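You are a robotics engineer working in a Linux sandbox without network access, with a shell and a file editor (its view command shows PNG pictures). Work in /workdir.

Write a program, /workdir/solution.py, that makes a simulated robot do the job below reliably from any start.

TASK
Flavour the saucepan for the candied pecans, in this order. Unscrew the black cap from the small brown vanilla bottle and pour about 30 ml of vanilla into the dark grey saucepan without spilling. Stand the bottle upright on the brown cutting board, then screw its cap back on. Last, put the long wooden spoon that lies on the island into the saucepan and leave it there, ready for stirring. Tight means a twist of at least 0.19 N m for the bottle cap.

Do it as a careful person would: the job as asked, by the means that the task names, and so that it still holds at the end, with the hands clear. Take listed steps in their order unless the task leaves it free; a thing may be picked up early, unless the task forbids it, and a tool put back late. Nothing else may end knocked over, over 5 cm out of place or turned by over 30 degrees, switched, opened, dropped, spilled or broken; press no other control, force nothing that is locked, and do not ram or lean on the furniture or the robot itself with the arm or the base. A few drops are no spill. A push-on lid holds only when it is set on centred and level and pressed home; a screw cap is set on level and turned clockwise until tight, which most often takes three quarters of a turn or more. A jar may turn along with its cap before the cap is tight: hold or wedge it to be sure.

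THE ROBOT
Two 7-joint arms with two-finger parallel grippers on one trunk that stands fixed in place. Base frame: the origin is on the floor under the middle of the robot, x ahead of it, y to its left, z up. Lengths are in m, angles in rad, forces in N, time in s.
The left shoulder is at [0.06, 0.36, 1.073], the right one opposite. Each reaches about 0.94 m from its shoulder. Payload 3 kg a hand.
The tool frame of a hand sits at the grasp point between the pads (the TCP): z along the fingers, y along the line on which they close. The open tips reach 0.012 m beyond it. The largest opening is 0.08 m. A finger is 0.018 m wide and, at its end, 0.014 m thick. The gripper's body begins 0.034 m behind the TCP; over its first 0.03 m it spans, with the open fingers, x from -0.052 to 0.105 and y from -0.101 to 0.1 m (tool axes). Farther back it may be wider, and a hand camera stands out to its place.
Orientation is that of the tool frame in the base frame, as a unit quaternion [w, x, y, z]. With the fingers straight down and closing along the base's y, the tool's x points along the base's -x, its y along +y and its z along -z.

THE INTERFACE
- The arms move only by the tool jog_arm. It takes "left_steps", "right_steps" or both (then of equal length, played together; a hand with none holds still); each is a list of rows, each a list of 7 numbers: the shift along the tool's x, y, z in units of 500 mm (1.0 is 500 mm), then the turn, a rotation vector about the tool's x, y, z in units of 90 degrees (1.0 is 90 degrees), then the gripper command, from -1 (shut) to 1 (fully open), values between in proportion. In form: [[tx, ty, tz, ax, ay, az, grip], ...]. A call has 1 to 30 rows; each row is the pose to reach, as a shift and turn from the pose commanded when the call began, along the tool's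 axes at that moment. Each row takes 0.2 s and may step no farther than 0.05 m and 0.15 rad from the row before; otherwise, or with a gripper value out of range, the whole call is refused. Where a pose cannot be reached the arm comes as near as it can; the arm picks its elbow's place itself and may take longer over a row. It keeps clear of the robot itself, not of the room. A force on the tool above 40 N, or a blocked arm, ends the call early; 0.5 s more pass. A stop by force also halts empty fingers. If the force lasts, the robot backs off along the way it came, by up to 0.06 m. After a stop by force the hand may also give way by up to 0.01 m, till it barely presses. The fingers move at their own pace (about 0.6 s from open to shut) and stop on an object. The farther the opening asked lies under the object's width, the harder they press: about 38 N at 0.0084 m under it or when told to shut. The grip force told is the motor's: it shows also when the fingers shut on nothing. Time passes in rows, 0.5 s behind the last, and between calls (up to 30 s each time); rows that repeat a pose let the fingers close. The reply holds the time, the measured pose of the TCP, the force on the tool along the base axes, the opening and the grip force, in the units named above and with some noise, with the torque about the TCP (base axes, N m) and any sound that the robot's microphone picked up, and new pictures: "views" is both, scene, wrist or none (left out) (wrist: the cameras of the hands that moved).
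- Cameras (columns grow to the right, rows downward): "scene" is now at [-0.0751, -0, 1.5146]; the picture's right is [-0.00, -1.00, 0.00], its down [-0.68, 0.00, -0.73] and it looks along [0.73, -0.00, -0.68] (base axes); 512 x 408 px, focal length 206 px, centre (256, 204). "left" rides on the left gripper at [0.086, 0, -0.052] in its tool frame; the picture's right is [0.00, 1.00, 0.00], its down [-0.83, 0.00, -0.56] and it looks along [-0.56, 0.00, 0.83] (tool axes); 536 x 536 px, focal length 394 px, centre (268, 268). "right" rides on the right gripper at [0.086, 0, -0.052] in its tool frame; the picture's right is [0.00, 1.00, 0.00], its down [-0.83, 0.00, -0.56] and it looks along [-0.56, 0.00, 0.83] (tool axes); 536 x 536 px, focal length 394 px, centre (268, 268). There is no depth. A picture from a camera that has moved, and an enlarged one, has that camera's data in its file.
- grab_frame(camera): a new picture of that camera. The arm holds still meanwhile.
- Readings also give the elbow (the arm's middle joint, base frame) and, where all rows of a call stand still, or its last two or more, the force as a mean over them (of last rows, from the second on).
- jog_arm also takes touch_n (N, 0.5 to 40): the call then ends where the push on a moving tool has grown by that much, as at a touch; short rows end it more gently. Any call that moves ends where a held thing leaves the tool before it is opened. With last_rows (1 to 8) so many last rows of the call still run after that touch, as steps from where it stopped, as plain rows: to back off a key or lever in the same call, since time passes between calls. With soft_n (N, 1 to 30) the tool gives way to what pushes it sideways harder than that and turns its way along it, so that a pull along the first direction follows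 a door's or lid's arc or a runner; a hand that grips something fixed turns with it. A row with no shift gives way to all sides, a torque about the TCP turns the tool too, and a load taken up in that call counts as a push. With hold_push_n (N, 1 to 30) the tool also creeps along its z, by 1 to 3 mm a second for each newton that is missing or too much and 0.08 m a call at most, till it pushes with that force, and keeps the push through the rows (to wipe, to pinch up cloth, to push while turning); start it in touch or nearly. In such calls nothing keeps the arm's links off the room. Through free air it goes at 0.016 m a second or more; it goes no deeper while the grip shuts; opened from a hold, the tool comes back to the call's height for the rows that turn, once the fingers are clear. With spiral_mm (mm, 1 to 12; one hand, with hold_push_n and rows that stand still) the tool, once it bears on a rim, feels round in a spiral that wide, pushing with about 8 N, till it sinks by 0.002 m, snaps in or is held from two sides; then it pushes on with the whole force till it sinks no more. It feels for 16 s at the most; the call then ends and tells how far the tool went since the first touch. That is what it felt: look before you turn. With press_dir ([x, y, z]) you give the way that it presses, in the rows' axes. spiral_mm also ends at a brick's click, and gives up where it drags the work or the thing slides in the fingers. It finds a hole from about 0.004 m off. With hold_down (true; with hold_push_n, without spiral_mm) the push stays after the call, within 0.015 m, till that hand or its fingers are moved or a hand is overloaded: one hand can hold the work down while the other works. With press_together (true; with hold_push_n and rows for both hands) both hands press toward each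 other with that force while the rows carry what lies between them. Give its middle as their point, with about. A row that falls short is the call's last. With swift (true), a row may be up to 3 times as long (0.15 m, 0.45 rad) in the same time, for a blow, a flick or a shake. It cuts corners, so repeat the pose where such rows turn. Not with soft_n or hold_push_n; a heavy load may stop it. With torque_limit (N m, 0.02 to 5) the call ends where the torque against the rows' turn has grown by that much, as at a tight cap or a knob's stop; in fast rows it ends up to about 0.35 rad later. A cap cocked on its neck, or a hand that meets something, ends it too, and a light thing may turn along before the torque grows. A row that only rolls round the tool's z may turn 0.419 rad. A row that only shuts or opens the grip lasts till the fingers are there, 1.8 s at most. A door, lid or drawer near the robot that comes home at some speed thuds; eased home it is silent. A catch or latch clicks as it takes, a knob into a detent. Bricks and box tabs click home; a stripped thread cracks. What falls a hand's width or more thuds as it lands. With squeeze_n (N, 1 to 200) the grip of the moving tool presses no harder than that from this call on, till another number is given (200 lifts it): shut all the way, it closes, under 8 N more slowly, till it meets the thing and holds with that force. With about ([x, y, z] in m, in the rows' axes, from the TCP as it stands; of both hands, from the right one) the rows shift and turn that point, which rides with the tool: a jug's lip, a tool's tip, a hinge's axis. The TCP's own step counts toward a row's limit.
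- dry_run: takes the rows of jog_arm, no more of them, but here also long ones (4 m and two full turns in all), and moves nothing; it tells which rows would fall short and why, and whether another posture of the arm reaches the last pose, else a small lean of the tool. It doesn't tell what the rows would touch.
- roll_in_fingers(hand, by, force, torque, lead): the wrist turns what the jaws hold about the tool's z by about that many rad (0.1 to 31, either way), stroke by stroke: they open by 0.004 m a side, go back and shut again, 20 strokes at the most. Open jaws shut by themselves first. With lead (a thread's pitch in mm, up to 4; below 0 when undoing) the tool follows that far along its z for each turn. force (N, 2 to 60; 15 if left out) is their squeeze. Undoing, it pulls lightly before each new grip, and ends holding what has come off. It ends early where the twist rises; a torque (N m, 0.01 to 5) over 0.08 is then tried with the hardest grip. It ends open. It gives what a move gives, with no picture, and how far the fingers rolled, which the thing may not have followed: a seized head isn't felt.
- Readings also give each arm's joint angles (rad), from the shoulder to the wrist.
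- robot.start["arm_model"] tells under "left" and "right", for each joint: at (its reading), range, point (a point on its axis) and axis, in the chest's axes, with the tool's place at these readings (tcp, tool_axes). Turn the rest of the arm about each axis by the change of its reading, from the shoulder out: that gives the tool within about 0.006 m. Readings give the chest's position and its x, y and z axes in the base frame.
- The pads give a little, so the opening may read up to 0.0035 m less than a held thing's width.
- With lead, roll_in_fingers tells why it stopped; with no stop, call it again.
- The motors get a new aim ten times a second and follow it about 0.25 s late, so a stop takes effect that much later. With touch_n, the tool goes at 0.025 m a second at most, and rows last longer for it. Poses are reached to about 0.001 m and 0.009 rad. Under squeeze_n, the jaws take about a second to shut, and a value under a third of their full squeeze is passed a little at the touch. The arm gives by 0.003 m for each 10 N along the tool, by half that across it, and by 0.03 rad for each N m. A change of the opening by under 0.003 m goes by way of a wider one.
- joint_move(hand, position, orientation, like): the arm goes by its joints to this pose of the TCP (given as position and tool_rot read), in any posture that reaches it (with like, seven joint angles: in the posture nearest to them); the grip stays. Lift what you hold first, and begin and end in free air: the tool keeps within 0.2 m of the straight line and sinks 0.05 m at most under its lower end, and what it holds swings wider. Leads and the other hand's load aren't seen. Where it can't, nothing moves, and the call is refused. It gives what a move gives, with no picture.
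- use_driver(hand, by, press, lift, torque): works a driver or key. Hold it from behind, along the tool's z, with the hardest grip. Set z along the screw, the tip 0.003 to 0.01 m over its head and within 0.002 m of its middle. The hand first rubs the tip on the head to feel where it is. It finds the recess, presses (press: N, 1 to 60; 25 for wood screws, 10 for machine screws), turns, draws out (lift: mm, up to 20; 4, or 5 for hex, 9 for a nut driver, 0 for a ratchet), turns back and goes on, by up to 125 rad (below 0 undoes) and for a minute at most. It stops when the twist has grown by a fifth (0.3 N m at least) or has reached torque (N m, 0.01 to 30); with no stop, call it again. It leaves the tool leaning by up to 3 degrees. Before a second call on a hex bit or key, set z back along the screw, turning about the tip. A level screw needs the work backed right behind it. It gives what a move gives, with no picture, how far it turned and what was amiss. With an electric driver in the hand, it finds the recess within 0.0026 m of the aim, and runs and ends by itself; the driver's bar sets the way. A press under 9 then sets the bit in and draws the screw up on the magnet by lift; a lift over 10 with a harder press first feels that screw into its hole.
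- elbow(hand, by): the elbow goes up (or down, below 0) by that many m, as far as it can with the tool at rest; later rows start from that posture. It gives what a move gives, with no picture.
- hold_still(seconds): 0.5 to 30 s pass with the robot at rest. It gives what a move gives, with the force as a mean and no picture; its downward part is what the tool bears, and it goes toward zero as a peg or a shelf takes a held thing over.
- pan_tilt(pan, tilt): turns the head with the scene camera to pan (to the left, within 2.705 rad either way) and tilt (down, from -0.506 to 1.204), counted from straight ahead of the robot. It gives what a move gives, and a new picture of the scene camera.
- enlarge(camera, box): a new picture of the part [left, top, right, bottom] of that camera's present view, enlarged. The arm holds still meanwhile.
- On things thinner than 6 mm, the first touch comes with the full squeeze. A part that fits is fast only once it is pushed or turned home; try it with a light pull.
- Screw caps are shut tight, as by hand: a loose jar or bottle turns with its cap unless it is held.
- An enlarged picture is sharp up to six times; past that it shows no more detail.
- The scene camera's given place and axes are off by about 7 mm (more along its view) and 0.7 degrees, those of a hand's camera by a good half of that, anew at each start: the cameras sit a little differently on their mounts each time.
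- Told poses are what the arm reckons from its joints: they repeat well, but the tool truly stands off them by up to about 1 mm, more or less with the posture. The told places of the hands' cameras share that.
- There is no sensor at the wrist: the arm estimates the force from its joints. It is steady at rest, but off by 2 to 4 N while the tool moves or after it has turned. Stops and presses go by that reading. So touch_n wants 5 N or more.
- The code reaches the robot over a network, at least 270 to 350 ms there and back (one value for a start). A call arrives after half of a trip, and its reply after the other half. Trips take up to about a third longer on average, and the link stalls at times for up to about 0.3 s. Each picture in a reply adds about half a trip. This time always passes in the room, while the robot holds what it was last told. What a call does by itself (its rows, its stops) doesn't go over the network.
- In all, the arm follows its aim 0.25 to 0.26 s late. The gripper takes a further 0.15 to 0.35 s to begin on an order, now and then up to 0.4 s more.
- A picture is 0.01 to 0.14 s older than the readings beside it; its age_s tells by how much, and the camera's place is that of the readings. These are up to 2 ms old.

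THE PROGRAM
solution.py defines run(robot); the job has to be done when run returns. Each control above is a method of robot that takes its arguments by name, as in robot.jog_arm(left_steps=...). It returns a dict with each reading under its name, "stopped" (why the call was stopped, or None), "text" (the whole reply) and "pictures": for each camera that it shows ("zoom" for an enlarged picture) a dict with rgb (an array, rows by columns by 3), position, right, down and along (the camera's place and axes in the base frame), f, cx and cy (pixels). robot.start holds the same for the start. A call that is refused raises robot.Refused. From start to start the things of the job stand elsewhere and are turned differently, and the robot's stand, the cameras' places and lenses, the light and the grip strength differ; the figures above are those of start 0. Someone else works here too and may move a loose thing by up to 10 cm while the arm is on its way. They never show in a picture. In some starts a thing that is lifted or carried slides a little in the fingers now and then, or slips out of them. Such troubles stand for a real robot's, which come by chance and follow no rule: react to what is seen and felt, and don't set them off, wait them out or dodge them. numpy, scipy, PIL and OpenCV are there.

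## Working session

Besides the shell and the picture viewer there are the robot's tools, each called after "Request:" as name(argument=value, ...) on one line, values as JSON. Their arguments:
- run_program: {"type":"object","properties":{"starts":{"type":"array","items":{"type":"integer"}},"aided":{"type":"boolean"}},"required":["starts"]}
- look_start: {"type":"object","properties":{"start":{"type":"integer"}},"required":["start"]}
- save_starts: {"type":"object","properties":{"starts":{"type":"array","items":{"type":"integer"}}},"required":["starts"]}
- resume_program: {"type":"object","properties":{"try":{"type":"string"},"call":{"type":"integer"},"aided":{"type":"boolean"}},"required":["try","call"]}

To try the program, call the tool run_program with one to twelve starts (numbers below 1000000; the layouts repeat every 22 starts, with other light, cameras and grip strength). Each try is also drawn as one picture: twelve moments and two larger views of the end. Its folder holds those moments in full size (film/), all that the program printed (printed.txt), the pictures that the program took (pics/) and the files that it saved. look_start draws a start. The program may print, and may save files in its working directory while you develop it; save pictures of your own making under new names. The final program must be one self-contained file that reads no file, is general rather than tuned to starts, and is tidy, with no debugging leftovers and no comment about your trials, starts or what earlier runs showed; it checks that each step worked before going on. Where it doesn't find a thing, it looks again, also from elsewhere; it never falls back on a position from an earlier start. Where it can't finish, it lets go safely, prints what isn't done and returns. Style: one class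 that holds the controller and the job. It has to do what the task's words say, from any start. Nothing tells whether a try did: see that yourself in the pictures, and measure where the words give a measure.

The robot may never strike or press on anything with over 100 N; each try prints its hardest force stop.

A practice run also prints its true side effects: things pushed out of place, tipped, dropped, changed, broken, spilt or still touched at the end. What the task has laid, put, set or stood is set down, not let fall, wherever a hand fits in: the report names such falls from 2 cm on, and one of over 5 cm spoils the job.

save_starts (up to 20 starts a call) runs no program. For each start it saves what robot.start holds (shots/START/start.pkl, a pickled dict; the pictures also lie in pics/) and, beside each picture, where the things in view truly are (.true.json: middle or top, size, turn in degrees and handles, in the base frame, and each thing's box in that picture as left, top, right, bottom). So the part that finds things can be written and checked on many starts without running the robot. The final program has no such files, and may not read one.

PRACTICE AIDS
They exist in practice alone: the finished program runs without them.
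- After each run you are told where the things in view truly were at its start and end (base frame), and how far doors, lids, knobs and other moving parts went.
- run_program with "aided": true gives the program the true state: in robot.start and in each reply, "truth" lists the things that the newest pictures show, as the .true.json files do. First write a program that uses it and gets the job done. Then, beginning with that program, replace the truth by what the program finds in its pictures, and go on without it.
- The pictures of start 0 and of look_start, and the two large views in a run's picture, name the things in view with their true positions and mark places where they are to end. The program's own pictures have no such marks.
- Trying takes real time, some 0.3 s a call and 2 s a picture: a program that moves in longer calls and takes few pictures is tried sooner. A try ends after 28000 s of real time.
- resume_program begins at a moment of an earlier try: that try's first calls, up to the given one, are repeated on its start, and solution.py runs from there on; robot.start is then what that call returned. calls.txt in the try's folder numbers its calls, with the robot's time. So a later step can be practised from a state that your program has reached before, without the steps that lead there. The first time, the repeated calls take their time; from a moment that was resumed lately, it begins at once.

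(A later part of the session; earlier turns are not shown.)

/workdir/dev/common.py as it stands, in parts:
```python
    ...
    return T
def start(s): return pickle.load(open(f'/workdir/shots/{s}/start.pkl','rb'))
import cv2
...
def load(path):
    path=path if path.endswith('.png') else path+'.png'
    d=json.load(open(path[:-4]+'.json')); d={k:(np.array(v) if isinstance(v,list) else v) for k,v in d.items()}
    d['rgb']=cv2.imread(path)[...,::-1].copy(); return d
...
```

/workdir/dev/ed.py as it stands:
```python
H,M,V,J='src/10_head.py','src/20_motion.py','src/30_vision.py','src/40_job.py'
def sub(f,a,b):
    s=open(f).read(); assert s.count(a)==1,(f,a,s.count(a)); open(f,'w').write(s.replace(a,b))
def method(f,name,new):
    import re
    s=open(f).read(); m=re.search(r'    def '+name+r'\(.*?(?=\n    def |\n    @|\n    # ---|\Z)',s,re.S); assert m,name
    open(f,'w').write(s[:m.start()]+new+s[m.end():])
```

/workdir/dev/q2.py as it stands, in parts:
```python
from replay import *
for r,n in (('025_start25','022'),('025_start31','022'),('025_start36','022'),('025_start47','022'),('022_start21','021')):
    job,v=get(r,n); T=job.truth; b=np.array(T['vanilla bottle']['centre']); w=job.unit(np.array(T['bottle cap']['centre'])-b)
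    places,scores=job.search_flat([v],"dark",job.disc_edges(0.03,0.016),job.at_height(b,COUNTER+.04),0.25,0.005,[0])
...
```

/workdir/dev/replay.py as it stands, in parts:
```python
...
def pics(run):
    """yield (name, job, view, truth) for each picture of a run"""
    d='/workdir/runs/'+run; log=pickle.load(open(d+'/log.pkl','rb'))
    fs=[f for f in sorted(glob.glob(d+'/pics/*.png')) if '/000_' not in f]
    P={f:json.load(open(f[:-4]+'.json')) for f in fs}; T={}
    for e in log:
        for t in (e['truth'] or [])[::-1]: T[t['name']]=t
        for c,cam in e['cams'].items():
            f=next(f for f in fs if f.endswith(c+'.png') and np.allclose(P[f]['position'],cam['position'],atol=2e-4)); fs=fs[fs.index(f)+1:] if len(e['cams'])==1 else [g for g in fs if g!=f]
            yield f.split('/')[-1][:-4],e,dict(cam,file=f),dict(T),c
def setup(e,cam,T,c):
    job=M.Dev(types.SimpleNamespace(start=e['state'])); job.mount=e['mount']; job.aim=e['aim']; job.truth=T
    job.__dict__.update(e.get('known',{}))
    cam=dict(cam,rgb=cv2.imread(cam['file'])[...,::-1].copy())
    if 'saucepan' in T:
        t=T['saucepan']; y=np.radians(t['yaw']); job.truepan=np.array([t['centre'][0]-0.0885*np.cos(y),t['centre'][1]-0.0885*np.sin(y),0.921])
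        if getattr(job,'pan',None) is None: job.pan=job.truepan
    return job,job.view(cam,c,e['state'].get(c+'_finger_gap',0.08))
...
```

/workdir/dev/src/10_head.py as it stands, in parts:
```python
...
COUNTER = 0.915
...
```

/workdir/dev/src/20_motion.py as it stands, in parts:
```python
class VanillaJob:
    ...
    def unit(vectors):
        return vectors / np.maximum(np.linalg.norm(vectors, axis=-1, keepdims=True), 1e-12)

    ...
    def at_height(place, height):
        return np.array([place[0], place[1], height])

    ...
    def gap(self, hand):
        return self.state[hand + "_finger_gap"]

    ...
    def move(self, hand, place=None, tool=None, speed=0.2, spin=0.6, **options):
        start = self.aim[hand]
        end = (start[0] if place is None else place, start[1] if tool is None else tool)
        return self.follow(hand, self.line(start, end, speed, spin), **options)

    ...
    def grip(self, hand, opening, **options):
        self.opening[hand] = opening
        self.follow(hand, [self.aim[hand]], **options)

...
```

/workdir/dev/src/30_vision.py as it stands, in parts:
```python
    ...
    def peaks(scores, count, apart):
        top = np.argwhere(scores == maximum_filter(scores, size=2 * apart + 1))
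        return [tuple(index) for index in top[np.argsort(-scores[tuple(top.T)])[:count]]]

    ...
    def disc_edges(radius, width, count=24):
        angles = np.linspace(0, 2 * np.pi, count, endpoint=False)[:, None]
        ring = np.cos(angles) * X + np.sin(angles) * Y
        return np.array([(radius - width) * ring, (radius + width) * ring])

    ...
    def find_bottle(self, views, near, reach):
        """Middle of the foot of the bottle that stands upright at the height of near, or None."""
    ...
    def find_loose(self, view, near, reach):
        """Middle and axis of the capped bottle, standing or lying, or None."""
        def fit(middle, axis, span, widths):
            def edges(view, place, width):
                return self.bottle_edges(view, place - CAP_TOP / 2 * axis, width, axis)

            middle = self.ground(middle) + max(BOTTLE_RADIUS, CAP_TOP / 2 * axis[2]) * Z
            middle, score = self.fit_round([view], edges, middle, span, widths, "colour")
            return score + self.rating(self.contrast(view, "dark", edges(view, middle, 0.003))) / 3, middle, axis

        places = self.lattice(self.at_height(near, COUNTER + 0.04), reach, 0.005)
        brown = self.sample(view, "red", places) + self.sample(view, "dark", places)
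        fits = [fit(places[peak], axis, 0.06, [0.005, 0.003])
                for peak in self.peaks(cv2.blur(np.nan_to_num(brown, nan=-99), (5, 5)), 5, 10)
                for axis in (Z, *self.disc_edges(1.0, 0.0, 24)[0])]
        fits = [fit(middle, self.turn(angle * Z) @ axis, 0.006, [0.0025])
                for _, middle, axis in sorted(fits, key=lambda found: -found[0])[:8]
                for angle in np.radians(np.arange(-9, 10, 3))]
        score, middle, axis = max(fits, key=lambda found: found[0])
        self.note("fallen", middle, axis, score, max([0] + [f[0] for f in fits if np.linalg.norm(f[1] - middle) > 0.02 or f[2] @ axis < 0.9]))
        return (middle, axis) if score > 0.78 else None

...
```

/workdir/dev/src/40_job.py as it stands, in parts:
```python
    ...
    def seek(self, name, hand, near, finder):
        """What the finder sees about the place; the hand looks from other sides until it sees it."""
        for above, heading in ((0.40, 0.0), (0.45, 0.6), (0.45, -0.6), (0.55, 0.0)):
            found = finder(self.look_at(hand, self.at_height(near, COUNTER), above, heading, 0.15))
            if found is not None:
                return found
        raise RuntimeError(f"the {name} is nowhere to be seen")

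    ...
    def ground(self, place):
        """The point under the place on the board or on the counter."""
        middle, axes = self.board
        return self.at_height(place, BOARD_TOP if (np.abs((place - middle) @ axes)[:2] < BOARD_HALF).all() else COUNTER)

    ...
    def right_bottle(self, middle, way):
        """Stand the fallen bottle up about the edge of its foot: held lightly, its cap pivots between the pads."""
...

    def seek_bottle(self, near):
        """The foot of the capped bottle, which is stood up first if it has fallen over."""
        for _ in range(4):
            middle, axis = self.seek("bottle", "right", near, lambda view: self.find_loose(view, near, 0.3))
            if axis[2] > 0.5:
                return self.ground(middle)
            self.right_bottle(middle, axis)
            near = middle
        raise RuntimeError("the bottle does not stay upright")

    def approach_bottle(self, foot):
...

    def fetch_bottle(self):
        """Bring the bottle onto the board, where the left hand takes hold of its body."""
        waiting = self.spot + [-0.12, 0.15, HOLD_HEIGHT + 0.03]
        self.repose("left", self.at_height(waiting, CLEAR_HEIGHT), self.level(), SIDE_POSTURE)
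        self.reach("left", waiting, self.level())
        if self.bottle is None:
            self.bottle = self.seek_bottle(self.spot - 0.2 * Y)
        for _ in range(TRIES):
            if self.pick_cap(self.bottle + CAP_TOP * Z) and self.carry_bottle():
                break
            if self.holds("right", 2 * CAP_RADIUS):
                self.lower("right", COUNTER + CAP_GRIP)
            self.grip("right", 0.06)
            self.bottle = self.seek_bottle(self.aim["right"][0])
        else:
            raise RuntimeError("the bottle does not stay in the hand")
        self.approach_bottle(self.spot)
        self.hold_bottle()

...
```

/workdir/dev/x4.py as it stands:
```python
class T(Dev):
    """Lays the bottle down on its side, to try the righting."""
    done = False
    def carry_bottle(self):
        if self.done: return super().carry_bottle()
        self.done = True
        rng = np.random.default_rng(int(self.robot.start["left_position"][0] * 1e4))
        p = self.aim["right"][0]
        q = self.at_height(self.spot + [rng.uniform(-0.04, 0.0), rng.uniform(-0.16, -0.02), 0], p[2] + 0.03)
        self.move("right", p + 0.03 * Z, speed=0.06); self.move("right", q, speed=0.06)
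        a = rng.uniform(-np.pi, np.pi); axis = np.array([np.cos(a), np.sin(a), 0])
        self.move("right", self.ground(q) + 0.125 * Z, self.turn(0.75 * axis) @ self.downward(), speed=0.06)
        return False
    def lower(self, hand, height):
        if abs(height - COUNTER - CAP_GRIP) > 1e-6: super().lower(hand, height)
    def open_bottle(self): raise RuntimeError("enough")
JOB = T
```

View /tmp/a.png

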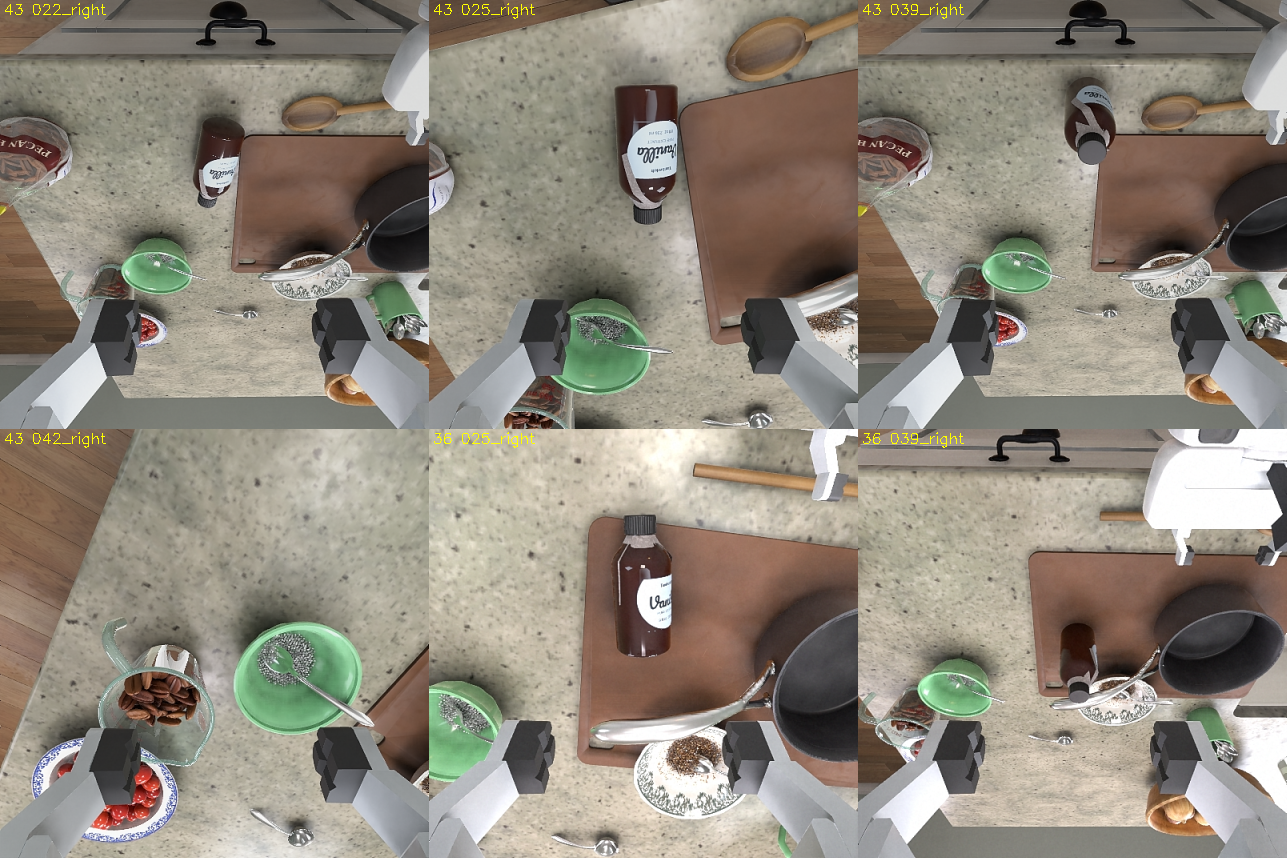

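```bash
cd /workdir/dev && cat > /tmp/e.py <<'EOF'
from ed import *
sub(V,'''        fits = [fit(places[peak], axis, 0.06, [0.005, 0.003])
                for peak in self.peaks(cv2.blur(np.nan_to_num(brown, nan=-99), (5, 5)), 5, 10)
                for axis in (Z, *self.disc_edges(1.0, 0.0, 24)[0])]
''','''        guesses = [places[peak] for peak in self.peaks(cv2.blur(np.nan_to_num(brown, nan=-99), (5, 5)), 6, 10)]
        guesses.append(self.find_bottle([view], self.at_height(near, COUNTER), reach))
        fits = [fit(guess, axis, 0.06, [0.005, 0.003]) for guess in guesses if guess is not None
                for axis in (Z, *self.disc_edges(1.0, 0.0, 24)[0])]
''')
sub(V,'''max([0] + [f[0] for f in fits if np.linalg.norm(f[1] - middle) > 0.02 or f[2] @ axis < 0.9]))''','''max([0] + [f[0] for f in fits if np.linalg.norm(f[1] - middle) > 0.02 or f[2] @ axis < 0.9]), max([0] + [f[0] for f in fits if np.linalg.norm(f[1] - middle) > 0.1]))''')
EOF
PYTHONPATH=. python3 /tmp/e.py; cat > q.py <<'EOF'
from replay import *
import time, io, contextlib
from multiprocessing import Pool
def one(r):
    out=io.StringIO(); M.OUT=out; k=0
    try:
      for n,e,cam,T,c in pics(r):
        if c=='right' and e['step'] in('fetch_bottle',) and cam['position'][2]>1.22:
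            job,v=setup(e,cam,T,c); b=np.array(T['vanilla bottle']['centre']); w=job.unit(np.array(T['bottle cap']['centre'])-b); t=time.time()
            print(r,n[:3],round(cam['position'][2],2),w.round(2),end='',file=out); job.find_loose(v,b+[0.05,0.04,0],0.25); k+=1
            if k>=4: break
    except Exception as x: print(r,repr(x),file=out)
    return out.getvalue()
runs=['025_start%d'%s for s in (25,31,36,38,43,47)]+['026_start%d'%s for s in (25,31,36,38,43,47)]+['022_start21','016_start3','016_start5','016_start8']
with Pool(4) as p:
    for s in p.map(one,runs): print(s,end='')
EOF
nproc; time python3 q.py
```

```text
2
025_start25 022 1.33 [ 0.9  -0.43  0.  ]   # bottle [ 0.511 -0.24   0.915] [0.2251 0.2375 0.2562 0.2926 0.2977 0.4968] ERR [-47.   6.  37.]
   # fallen [ 0.56   -0.2462  0.945 ] [ 0.9135 -0.4067  0.    ] 0.9585 0.7121 0 ERR [ 2.  -0.3  0. ]
025_start25 030 1.33 [ 0.9  -0.43  0.  ]   # bottle [ 0.859 -0.366  0.915] [0.1709 0.2643 0.2792 0.3079 0.4313 0.433 ] ERR [ 301. -120.   37.]
   # fallen [ 0.561  -0.2457  0.945 ] [ 0.891 -0.454  0.   ] 0.868 0.7699 0.7699 ERR [3.  0.3 0. ]
025_start25 032 1.26 [ 0.9  -0.43  0.  ]   # bottle [ 0.504 -0.226  0.915] [0.2081 0.2137 0.2831 0.3325 0.359  0.4829] ERR [-54.  20.  37.]
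   # fallen [ 0.561  -0.2472  0.945 ] [ 0.9135 -0.4067  0.    ] 1.01 0.8156 0.8156 ERR [ 3.  -1.3  0. ]
025_start31 022 1.33 [-0.83 -0.56  0.  ]   # bottle [0.615 0.164 0.915] [0.174  0.2492 0.3124 0.3877 0.415 ] ERR [172. 237.  31.]
   # fallen [ 0.4408 -0.074   0.951 ] [-0.8387 -0.5446  0.    ] 1.049 0.705 0.6801 ERR [-2.2 -1.   0. ]
025_start31 024 1.26 [-0.83 -0.56  0.  ]   # bottle [0.682 0.047 0.915] [0.2256 0.2626 0.2966 0.2977 0.3521 0.4623] ERR [239. 120.  31.]
   # fallen [ 0.6975 -0.001   0.951 ] [ 0.2079 -0.9781  0.    ] 0.6821 0.675 0.675 ERR [254.5  72.    0. ]
025_start31 042 1.33 [-0.83 -0.56  0.  ]   # bottle [0.552 0.122 0.915] [0.2802 0.2973 0.4195 0.4363 0.4501 0.4785] ERR [109. 195.  31.]
   # fallen [0.632  0.0755 0.951 ] [-0.809   0.5878  0.    ] 0.7306 0.672 0.6548 ERR [189.  148.5   0. ]
025_start31 044 1.26 [-0.83 -0.56  0.  ]   # bottle [0.581 0.148 0.915] [0.2519 0.3608 0.3901 0.4128 0.4306 0.5581] ERR [138. 221.  31.]
   # fallen [0.5128 0.2723 0.951 ] [0.9781 0.2079 0.    ] 0.7063 0.6974 0.6974 ERR [ 69.8 345.3   0. ]
025_start36 022 1.33 [-0.99 -0.15  0.  ]   # bottle [ 0.549 -0.06   0.915] [0.2319 0.2682 0.2696 0.3335 0.3469 0.3502] ERR [-68.  -7.  31.]
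   # fallen [ 0.617  -0.0553  0.951 ] [-0.9877 -0.1564  0.    ] 0.8642 0.6906 0.6906 ERR [ 0.  -2.3  0. ]
025_start36 025 1.38 [-0.99 -0.15  0.  ]   # bottle [ 0.586 -0.101  0.915] [0.1666 0.2316 0.291  0.3877] ERR [-31. -48.  31.]
   # fallen [ 0.6172 -0.0542  0.951 ] [-0.9877 -0.1564  0.    ] 0.9293 0.7237 0.6705 ERR [ 0.2 -1.3  0. ]
025_start36 027 1.38 [-0.99 -0.15  0.  ]   # bottle [ 0.56  -0.042  0.915] [0.3083 0.338  0.3841 0.4425 0.4437 0.4612] ERR [-57.  11.  31.]
   # fallen [ 0.6148 -0.0545  0.951 ] [-0.9877 -0.1564  0.    ] 0.9273 0.8488 0 ERR [-2.2 -1.5  0. ]
025_start36 035 1.33 [-0.99 -0.15  0.  ]   # bottle [0.767 0.148 0.915] [0.1758 0.2949 0.304  0.3054 0.3188 0.3283] ERR [150. 201.  31.]
   # fallen [ 0.603  -0.0562  0.951 ] [-0.9877 -0.1564  0.    ] 0.7717 0.7176 0.7069 ERR [-14.   -3.2   0. ]
025_start38 022 1.33 [1. 0. 0.]   # bottle [ 0.545 -0.08   0.915] [0.241  0.2924 0.323  0.3558 0.3573 0.4569] ERR [-43.  -1.  31.]
   # fallen [ 0.5913 -0.077   0.951 ] [1. 0. 0.] 0.8811 0.8443 0.6763 ERR [3.3 2.  0. ]
025_start38 029 1.33 [1. 0. 0.]   # bottle [ 0.544 -0.082  0.915] [0.2229 0.3103 0.3107 0.3128 0.3349 0.4484] ERR [-44.  -3.  31.]
   # fallen [ 0.5913 -0.0775  0.951 ] [1. 0. 0.] 0.8923 0.8401 0.6866 ERR [3.3 1.5 0. ]
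025_start38 032 1.38 [1. 0. 0.]   # bottle [ 0.385 -0.202  0.915] [0.1756 0.2921 0.3253 0.3446 0.346  0.3468] ERR [-203. -123.   31.]
   # fallen [ 0.5932 -0.0762  0.951 ] [1. 0. 0.] 0.8033 0.6565 0.6565 ERR [5.2 2.8 0. ]
025_start38 035 1.26 [1. 0. 0.]   # bottle [ 0.763 -0.028  0.915] [0.2987 0.3312 0.3382 0.3714 0.4111] ERR [175.  51.  31.]
   # fallen [ 0.5877 -0.0833  0.951 ] [1. 0. 0.] 1.0235 0.7395 0.7395 ERR [-0.2 -4.3  0. ]
025_start43 022 1.33 [ 0.98 -0.18  0.  ]   # bottle [0.643 0.215 0.915] [0.1642 0.1921 0.3278 0.3322 0.3368] ERR [102. 270.  37.]
   # fallen [ 0.5403 -0.0575  0.945 ] [ 0.9781 -0.2079  0.    ] 1.0208 0.7775 0.7477 ERR [-0.7 -2.5  0. ]
025_start43 025 1.26 [ 0.98 -0.18  0.  ]   # bottle [ 0.519 -0.036  0.915] [0.261  0.2662 0.3642 0.368  0.4182] ERR [-22.  19.  37.]
   # fallen [ 0.5438 -0.0555  0.945 ] [ 0.9781 -0.2079  0.    ] 1.2044 0.8971 0.7143 ERR [ 2.8 -0.5  0. ]
025_start47 022 1.33 [ 0.41 -0.91  0.  ]   # bottle [0.76  0.153 0.915] [0.2345 0.246  0.2991 0.314  0.3185 0.3792] ERR [153. 240.  31.]
   # fallen [ 0.6028 -0.0925  0.951 ] [ 0.5   -0.866  0.   ] 0.9322 0.6789 0.6789 ERR [-4.2 -5.5  0. ]
025_start47 024 1.26 [ 0.41 -0.91  0.  ]   # bottle [ 0.596 -0.026  0.915] [0.2635 0.3063 0.3259 0.3277 0.3479 0.3592] ERR [-11.  61.  31.]
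   # fallen [ 0.607 -0.09   0.951] [ 0.4067 -0.9135  0.    ] 1.0016 0.708 0.708 ERR [ 0. -3.  0.]
026_start25 022 1.33 [ 0.88 -0.47  0.  ]   # bottle [ 0.471 -0.237  0.915] [0.2043 0.2234 0.2623 0.2909 0.2911 0.3854] ERR [-73.  22.  37.]
   # fallen [ 0.5443 -0.2588  0.945 ] [ 0.891 -0.454  0.   ] 0.9376 0.7434 0.6351 ERR [0.2 0.2 0. ]
026_start25 025 1.26 [ 0.88 -0.47  0.  ]   # bottle [ 0.492 -0.244  0.915] [0.1228 0.2132 0.2736 0.3253 0.331  0.4325] ERR [-52.  15.  37.]
   # fallen [ 0.5445 -0.26    0.945 ] [ 0.891 -0.454  0.   ] 1.0366 0.7541 0.7541 ERR [ 0.5 -1.   0. ]
026_start25 038 1.33 [0. 0. 1.]   # bottle [ 0.458 -0.218  0.915] [0.1869 0.2431 0.2618 0.3047 0.308  0.8645] ERR [-2. -1.  0.]
   # fallen [ 0.4595 -0.2155  0.9835] [0. 0. 1.] 1.169 0.7757 0.6602 ERR [-0.5  1.5  1.5]
026_start31 022 1.33 [-0.86 -0.52  0.  ]   # bottle [ 0.372 -0.082  0.915] [0.1683 0.2484 0.2687 0.3219 0.4086 0.4291] ERR [-67. -13.  31.]
   # fallen [ 0.4368 -0.0698  0.951 ] [-0.8387 -0.5446  0.    ] 1.0259 0.6927 0.6792 ERR [-2.2 -0.8  0. ]
026_start31 025 1.26 [-0.86 -0.52  0.  ]   # bottle [ 0.408 -0.092  0.915] [0.202  0.2522 0.325  0.3394 0.3505 0.5113] ERR [-31. -23.  31.]
   # fallen [ 0.4368 -0.069   0.951 ] [-0.8387 -0.5446  0.    ] 1.056 0.8075 0 ERR [-2.2  0.   0. ]
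026_start31 038 1.33 [0. 0. 1.]   # bottle [ 0.522 -0.014  0.915] [0.2258 0.2714 0.3234 0.3346 0.3867 0.5348] ERR [ 4.  2. -6.]
   # fallen [ 0.5195 -0.0155  0.9895] [0. 0. 1.] 1.0297 0.8818 0 ERR [1.5 0.5 1.5]
026_start36 022 1.33 [-0.99 -0.13  0.  ]   # bottle [ 0.548 -0.059  0.915] [0.2458 0.2737 0.2885 0.3    0.3281 0.3387] ERR [-68.  -5.  31.]
   # fallen [ 0.6148 -0.0548  0.951 ] [-0.9877 -0.1564  0.    ] 0.864 0.728 0.6843 ERR [-1.2 -0.8  0. ]
026_start36 025 1.26 [-0.99 -0.13  0.  ]   # bottle [ 0.58  -0.06   0.915] [0.1876 0.2629 0.2727 0.2803 0.4472] ERR [-36.  -6.  31.]
   # fallen [ 0.616  -0.0537  0.951 ] [-0.9877 -0.1564  0.    ] 1.0359 0.7311 0.6946 ERR [0.  0.3 0. ]
026_start36 039 1.33 [0. 0. 1.]   # bottle [ 0.72  -0.045  0.915] [0.2451 0.3032 0.33   0.3733 0.4075 0.856 ] ERR [11. -5. -6.]
   # fallen [ 0.712  -0.0415  0.9895] [0. 0. 1.] 1.1424 0.9049 0.7106 ERR [ 3.  -1.5  1.5]
026_start38 022 1.33 [ 1.   -0.02  0.  ]   # bottle [ 0.548 -0.081  0.915] [0.2424 0.2595 0.3244 0.3375 0.3726 0.4623] ERR [-43.  -1.  31.]
   # fallen [ 0.5928 -0.08    0.951 ] [1. 0. 0.] 0.8709 0.8707 0.6761 ERR [1.8 0.  0. ]
026_start38 025 1.26 [ 1.   -0.02  0.  ]   # bottle [ 0.536 -0.074  0.915] [0.2041 0.2223 0.2397 0.2883 0.4285] ERR [-55.   6.  31.]
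   # fallen [ 0.5945 -0.0805  0.951 ] [1. 0. 0.] 0.9569 0.6843 0 ERR [ 3.5 -0.5  0. ]
026_start38 038 1.33 [0. 0. 1.]   # bottle [ 0.48  -0.083  0.915] [0.2129 0.3146 0.3212 0.3282 0.3904 0.6632] ERR [ 3. -3.  0.]
   # fallen [ 0.4798 -0.0805  0.9835] [0. 0. 1.] 0.9536 0.8262 0 ERR [ 2.8 -0.5  1.5]
026_start43 022 1.33 [ 0.98 -0.2   0.  ]   # bottle [ 0.347 -0.025  0.915] [0.1489 0.2526 0.3117 0.3408 0.3461 0.3467] ERR [-194.   30.   37.]
   # fallen [ 0.5408 -0.0575  0.945 ] [ 0.9781 -0.2079  0.    ] 1.014 0.779 0.7552 ERR [-0.2 -2.5  0. ]
026_start43 025 1.26 [ 0.98 -0.2   0.  ]   # bottle [ 0.484 -0.049  0.915] [0.2512 0.2569 0.2927 0.3109 0.427 ] ERR [-57.   6.  37.]
   # fallen [ 0.542  -0.0573  0.945 ] [ 0.9781 -0.2079  0.    ] 1.0977 0.8046 0 ERR [ 1.  -2.3  0. ]
026_start43 039 1.33 [0. 0. 1.]   # bottle [ 0.449 -0.038  0.915] [0.1615 0.2311 0.2982 0.3171 0.3549 0.7532] ERR [0. 0. 0.]
   # fallen [ 0.4485 -0.04    0.9835] [0. 0. 1.] 1.0365 0.7554 0.7051 ERR [-0.5 -2.   1.5]
026_start43 042 1.26 [0. 0. 1.]   # bottle [ 0.701 -0.256  0.915] [0.1147 0.1213 0.2496 0.2958 0.3004] ERR [ 252. -218.    0.]
   # fallen [ 0.7915 -0.2465  0.945 ] [1. 0. 0.] 0.6783 0.579 0.5431 ERR [ 342.5 -208.5  -37. ]
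026_start47 022 1.33 [ 0.42 -0.91  0.  ]   # bottle [0.757 0.154 0.915] [0.1745 0.2023 0.2498 0.304  0.3094 0.3818] ERR [152. 240.  31.]
   # fallen [ 0.6023 -0.0917  0.951 ] [ 0.5   -0.866  0.   ] 0.9274 0.6839 0.6839 ERR [-2.7 -5.8  0. ]
026_start47 025 1.26 [ 0.42 -0.91  0.  ]   # bottle [ 0.574 -0.04   0.915] [0.2063 0.2671 0.2824 0.3448 0.3916] ERR [-31.  46.  31.]
   # fallen [ 0.606  -0.0892  0.951 ] [ 0.4067 -0.9135  0.    ] 1.0212 0.6181 0 ERR [ 1.  -3.3  0. ]
026_start47 038 1.33 [0. 0. 1.]   # bottle [0.759 0.151 0.915] [0.204  0.2129 0.2594 0.3112 0.3481 0.3833] ERR [199. 152.  -6.]
   # fallen [ 0.5605 -0.002   0.9895] [0. 0. 1.] 0.9232 0.6872 0.6872 ERR [ 0.5 -1.   1.5]
022_start21 021 1.33 [0. 0. 1.]   # bottle [ 0.606 -0.171  0.915] [0.3777 0.3788 0.4814 0.4966 0.4967 0.7256] ERR [1. 0. 0.]
   # fallen [ 0.608  -0.171   0.9835] [0. 0. 1.] 1.0422 0.7956 0 ERR [3.  0.  1.5]
016_start8 021 1.35 [0.05 1.   0.  ]   # bottle [ 0.54  -0.07   0.915] [0.2317 0.2399 0.2779 0.2794 0.3738 0.3799] ERR [-175.  -73.   31.]
   # fallen [0.714  0.0085 0.951 ] [0.0523 0.9986 0.    ] 0.9136 0.6916 0.6916 ERR [-1.   5.5  0. ]
016_start8 024 1.36 [0.05 1.   0.  ]   # bottle [0.532 0.013 0.915] [0.2923 0.3119 0.3183 0.3268 0.3297 0.4313] ERR [-183.   10.   31.]
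   # fallen [0.7083 0.0028 0.951 ] [0.1045 0.9945 0.    ] 0.7346 0.6741 0.6741 ERR [-6.7 -0.2  0. ]
016_start8 026 1.36 [0.05 1.   0.  ]   # bottle [ 0.981 -0.21   0.915] [0.1997 0.2705 0.2997 0.3091 0.348  0.4638] ERR [ 266. -213.   31.]
   # fallen [0.7155 0.0078 0.951 ] [0.0523 0.9986 0.    ] 1.0026 0.7136 0.7136 ERR [0.5 4.8 0. ]
016_start8 029 1.4 [0.05 1.   0.  ]   # bottle [ 0.521 -0.02   0.915] [0.217  0.2998 0.3134 0.373  0.3744 0.4205] ERR [-194.  -23.   31.]
   # fallen [0.7152 0.008  0.951 ] [0.0523 0.9986 0.    ] 0.9642 0.8142 0.8142 ERR [0.2 5.  0. ]
real	2m47.368s
user	5m7.077s
sys	0m4.968s
```

```bash
cd /workdir/dev && cat > /tmp/e.py <<'EOF'
from ed import *
sub(V,"return (middle, axis) if score > 0.78 else None","return (middle, axis) if score > 0.85 else None")
method(J,'seek_bottle','''    def seek_bottle(self, near):
        """The foot of the capped bottle, which is stood up first if it has fallen over."""
        for _ in range(4):
            middle, axis = self.seek("bottle", "right", near, lambda view: self.find_loose(view, near, 0.25))
            if axis[2] > 0.5:
                return self.ground(middle)
            self.right_bottle(middle, axis)
            near = (middle + self.aim["right"][0]) / 2
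        raise RuntimeError("the bottle does not stay upright")
''')
EOF
PYTHONPATH=. python3 /tmp/e.py; cat harness.py; for r in 21 22 23 24; do ./sum $r | cut -c1-200; done
```

```text
import time, pickle
np.set_printoptions(precision=4, suppress=True, linewidth=200)
OUT = None
def out(*a):
    global OUT
    OUT = OUT or open('dev.txt', 'w')
    print(*a, file=OUT, flush=True)
class Dev(VanillaJob):
    n = 0; truth = {}; t0 = time.time(); log = []
    def act(self, control, **a):
        t = time.time()
        r = super().act(control, **a); self.n += 1
        for th in r.get("truth", [])[::-1]: self.truth[th["name"]] = th
        hand = a.get("hand") or ("left" if "left_steps" in a else "right" if "right_steps" in a else None)
        extra = [l for l in r["text"].split("\n") if not l.startswith(("left_", "right_", "chest", "head", "clock", "left joints", "right joints", "taken"))]
        s = f"[{self.n}] t={self.state['clock']} w={time.time()-self.t0:.0f}(+{time.time()-t:.1f}) {control} { {k:(v if 'steps' not in k else len(v)) for k,v in a.items() if k not in ('position','orientation','like')} }"
        if hand and "left_position" in r: s += f" p={r[hand+'_position']} gap={r[hand+'_finger_gap']} F={r[hand+'_wrist_force']} Tz={r[hand+'_ft_torque'][2]} q={r[hand+'_joint angles']}"
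        out(s, *extra)
        if r.get("pictures"):
            self.log.append(dict(n=self.n, cams={c: {k: v for k, v in p.items() if k != "rgb"} for c, p in r["pictures"].items()}, truth=r.get("truth"), aim=dict(self.aim), mount=dict(self.mount), state={k: v for k, v in self.state.items() if k not in ("pictures", "text", "arm_model")}, step=getattr(self, "stepname", ""), known={k: getattr(self, k) for k in ("pan", "bottle", "board", "spot", "handle") if hasattr(self, k)}))
            pickle.dump(self.log, open("log.pkl", "wb"))
            if r.get("truth"): out("      true:", " | ".join(f"{t['name'].split()[-1]} {t['centre']} y{t['yaw']:.0f} t{t['tilt']}" for t in r["truth"] if t["name"] in ("vanilla bottle", "bottle cap", "saucepan", "wooden spoon")))
        return r
    def note(self, name, *a):
        if name == "STEP": self.stepname = a[0]
        err = ""
        T = self.truth
        try:
            if name == "pan":
                t = T["saucepan"]; y = np.radians(t["yaw"]); ref = np.array(t["centre"][:2]) - 0.0885 * np.array([np.cos(y), np.sin(y)])
            elif name in ("bottle", "hanging"): ref = np.array(T["vanilla bottle"]["centre"]) - [0, 0, 0.067]
            elif name == "fallen": ref = np.array(T["vanilla bottle"]["centre"])
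            elif name == "neck": ref = np.array(T["vanilla bottle"]["centre"]) + [0, 0, 0.067]
            elif name == "cap": ref = np.array(T["bottle cap"]["centre"]) + [0, 0, 0.0085]
            elif name == "spoon": ref = np.array(T["wooden spoon"]["centre"])
            err = "ERR " + str(((a[0][:len(ref)] - ref) * 1000).round(1))
        except (KeyError, UnboundLocalError): pass
        out("   #", name, *[np.round(x, 4) if isinstance(x, (float, np.floating, list)) else x for x in a], err)
JOB = Dev
def run(robot):
    job = JOB(robot)
    for th in robot.start.get("truth", [])[::-1]: job.truth[th["name"]] = th
    job.run()
021_start0 127  Stopped: the saucepan is out of reach. Not done: putting the spoon into the saucepan.
021_start2 146 stand_b[74]short left [ 0.0002 -0.0003  0.0001]  stand_b[75]short left [ 0.     -0.0002 -0.0004]  stand_b[76]short left [-0.0007 -0.0012  0.0004]  stand_b[77]short left [ 0.0001 -0.0012
021_start4 127 stand_b[71]short left [-0.0002 -0.0004 -0.0002]  stand_b[72]short left [ 0.0005 -0.001   0.0005]  stand_b[73]short left [-0.0012 -0.0014  0.0005]  stand_b[74]short left [ 0.0004 -0.0008
021_start7 129 screw_c[84]stopped in row 3 (right hand): it sank and bears again, or is held from two sides; the com Stopped: the saucepan is out of reach. Not done: putting the spoon into the saucepa
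021_start8 126 stand_b[72]short left [0.     0.0006 0.0002]  stand_b[73]short left [ 0.0003 -0.0025  0.0012]  stand_b[75]short left [ 0.0128 -0.0014  0.0007]  
021_start9 122  
021_start10 133 stand_b[73]short left [-0.0002 -0.0004  0.0005]  stand_b[74]short left [-0.0006 -0.001   0.    ]  stand_b[75]short left [ 0.0004 -0.001   0.0002]  stand_b[76]short left [-0.0004 -0.001
021_start11 127  
021_start12 129 screw_c[84]stopped in row 3 (right hand): it sank and bears again, or is held from two sides; the com Stopped: the saucepan is out of reach. Not done: putting the spoon into the saucep
021_start15 128 screw_c[87]stopped in row 3 (right hand): it sank and bears again, or is held from two sides; the com 
021_start18 122 screw_c[83]stopped in row 3 (right hand): it sank and bears again, or is held from two sides; the com 
021_start21 91 stand_b[71]short left [ 0.0002 -0.0001 -0.0006]  stand_b[72]short left [-0.0006 -0.0008 -0.0003]  stand_b[73]short left [ 0.0001 -0.0012  0.0008]  stand_b[74]short left [ 0.0004 -0.0008
022_start0 142 add_spo[116]SLIP 
022_start1 117  
022_start3 121 screw_c[82]stopped in row 3 (right hand): it sank and bears again, or is held from two sides; the com 
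022_start5 118  
022_start7 132 add_spo[130]short left [-0.0023  0.0033 -0.0068]  
022_start12 143 pour[36]SLIP screw_c[102]stopped in row 3 (right hand): it sank and bears again, or is held from two sides; the com add_spo[141]short left [-0.0047  0.0055 -0.0128]  
022_start17 121 screw_c[82]stopped in row 3 (right hand): it sank and bears again, or is held from two sides; the com 
022_start19 118  
022_start20 117  
022_start21 130 fetch_b[12]SLIP 
023_start3 90  Stopped: enough. Not done: pouring the vanilla, standing the bottle on the board, screwing the cap on, putting the spoon into the saucepan.
023_start7 90  Stopped: enough. Not done: pouring the vanilla, standing the bottle on the board, screwing the cap on, putting the spoon into the saucepan.
023_start17 90  Stopped: enough. Not done: pouring the vanilla, standing the bottle on the board, screwing the cap on, putting the spoon into the saucepan.
023_start19 90  Stopped: enough. Not done: pouring the vanilla, standing the bottle on the board, screwing the cap on, putting the spoon into the saucepan.
024_start2 87  Stopped: enough. Not done: pouring the vanilla, standing the bottle on the board, screwing the cap on, putting the spoon into the saucepan.
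024_start4 87  Stopped: enough. Not done: pouring the vanilla, standing the bottle on the board, screwing the cap on, putting the spoon into the saucepan.
024_start7 87  Stopped: enough. Not done: pouring the vanilla, standing the bottle on the board, screwing the cap on, putting the spoon into the saucepan.
024_start8 86  Stopped: enough. Not done: pouring the vanilla, standing the bottle on the board, screwing the cap on, putting the spoon into the saucepan.
024_start9 87 inspect[86]short right [ 0.0149 -0.0166 -0.0025]  Stopped: enough. Not done: pouring the vanilla, standing the bottle on the board, screwing the cap on, putting the spoon into the saucep
024_start11 87  Stopped: enough. Not done: pouring the vanilla, standing the bottle on the board, screwing the cap on, putting the spoon into the saucepan.
024_start14 88  Stopped: enough. Not done: pouring the vanilla, standing the bottle on the board, screwing the cap on, putting the spoon into the saucepan.
024_start16 88  Stopped: enough. Not done: pouring the vanilla, standing the bottle on the board, screwing the cap on, putting the spoon into the saucepan.
024_start18 87  Stopped: enough. Not done: pouring the vanilla, standing the bottle on the board, screwing the cap on, putting the spoon into the saucepan.
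```

```bash
cd /workdir/dev && python3 - <<'EOF'
import pickle
m={}
for s,mode in zip((23,24,26,27,28,29,30,32),(0,1,2,3,4,5,1,3)):
    st=pickle.load(open(f'/workdir/shots/{s}/start.pkl','rb')); m[tuple(round(x,3) for x in st['left_position'])]=mode
open('x5.py','w').write('MODES = '+repr(m)+'''
class T(Dev):
    """Lets go of the cap or the open bottle on purpose, to try the recoveries."""
    done = False
    def drop(self, hand):
        self.done = True; out("   # DROP", hand)
        self.grip(hand, self.gap(hand) + 0.012); self.move(hand, self.aim[hand][0] + (0.01 if hand == "right" else 0.06) * Z, speed=0.08); self.grip(hand, 0)
    def carry(self, hand, place, tool=None, **o):
        mode = MODES[tuple(round(x, 3) for x in self.robot.start["left_position"])]
        p = self.aim[hand][0]
        if not self.done:
            if mode == 0 and self.stepname == "open_bottle": self.drop(hand); return False
            if mode == 1 and self.stepname == "open_bottle": self.move(hand, place); self.drop(hand); return False
            if mode == 2 and self.stepname == "screw_cap": self.move(hand, place - 0.07 * Y, tool); self.drop(hand); return False
            if mode == 3 and self.stepname == "pour": self.move(hand, p + 0.025 * Z, speed=0.08); self.drop(hand); return False
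            if mode == 4 and self.stepname == "stand_bottle" and place[2] < 1.02: self.move(hand, place + 0.02 * Z + 0.01 * Y, tool, speed=0.08); self.drop(hand); return False
            if mode == 5 and self.stepname == "screw_cap": self.move(hand, place, tool); self.drop(hand); return False
        return super().carry(hand, place, tool, **o)
    def tip(self, upright): pass
    def add_spoon(self): pass
JOB = T
''')
print(m)
EOF
./build x5.py
```

```text
{(0.445, 0.194, 1.312): 0, (0.522, 0.302, 1.349): 1, (0.456, 0.166, 1.371): 2, (0.511, 0.154, 1.314): 3, (0.539, 0.143, 1.309): 4, (0.451, 0.18, 1.351): 5, (0.455, 0.26, 1.272): 1, (0.484, 0.316, 1.283): 3}
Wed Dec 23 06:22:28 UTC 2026
```

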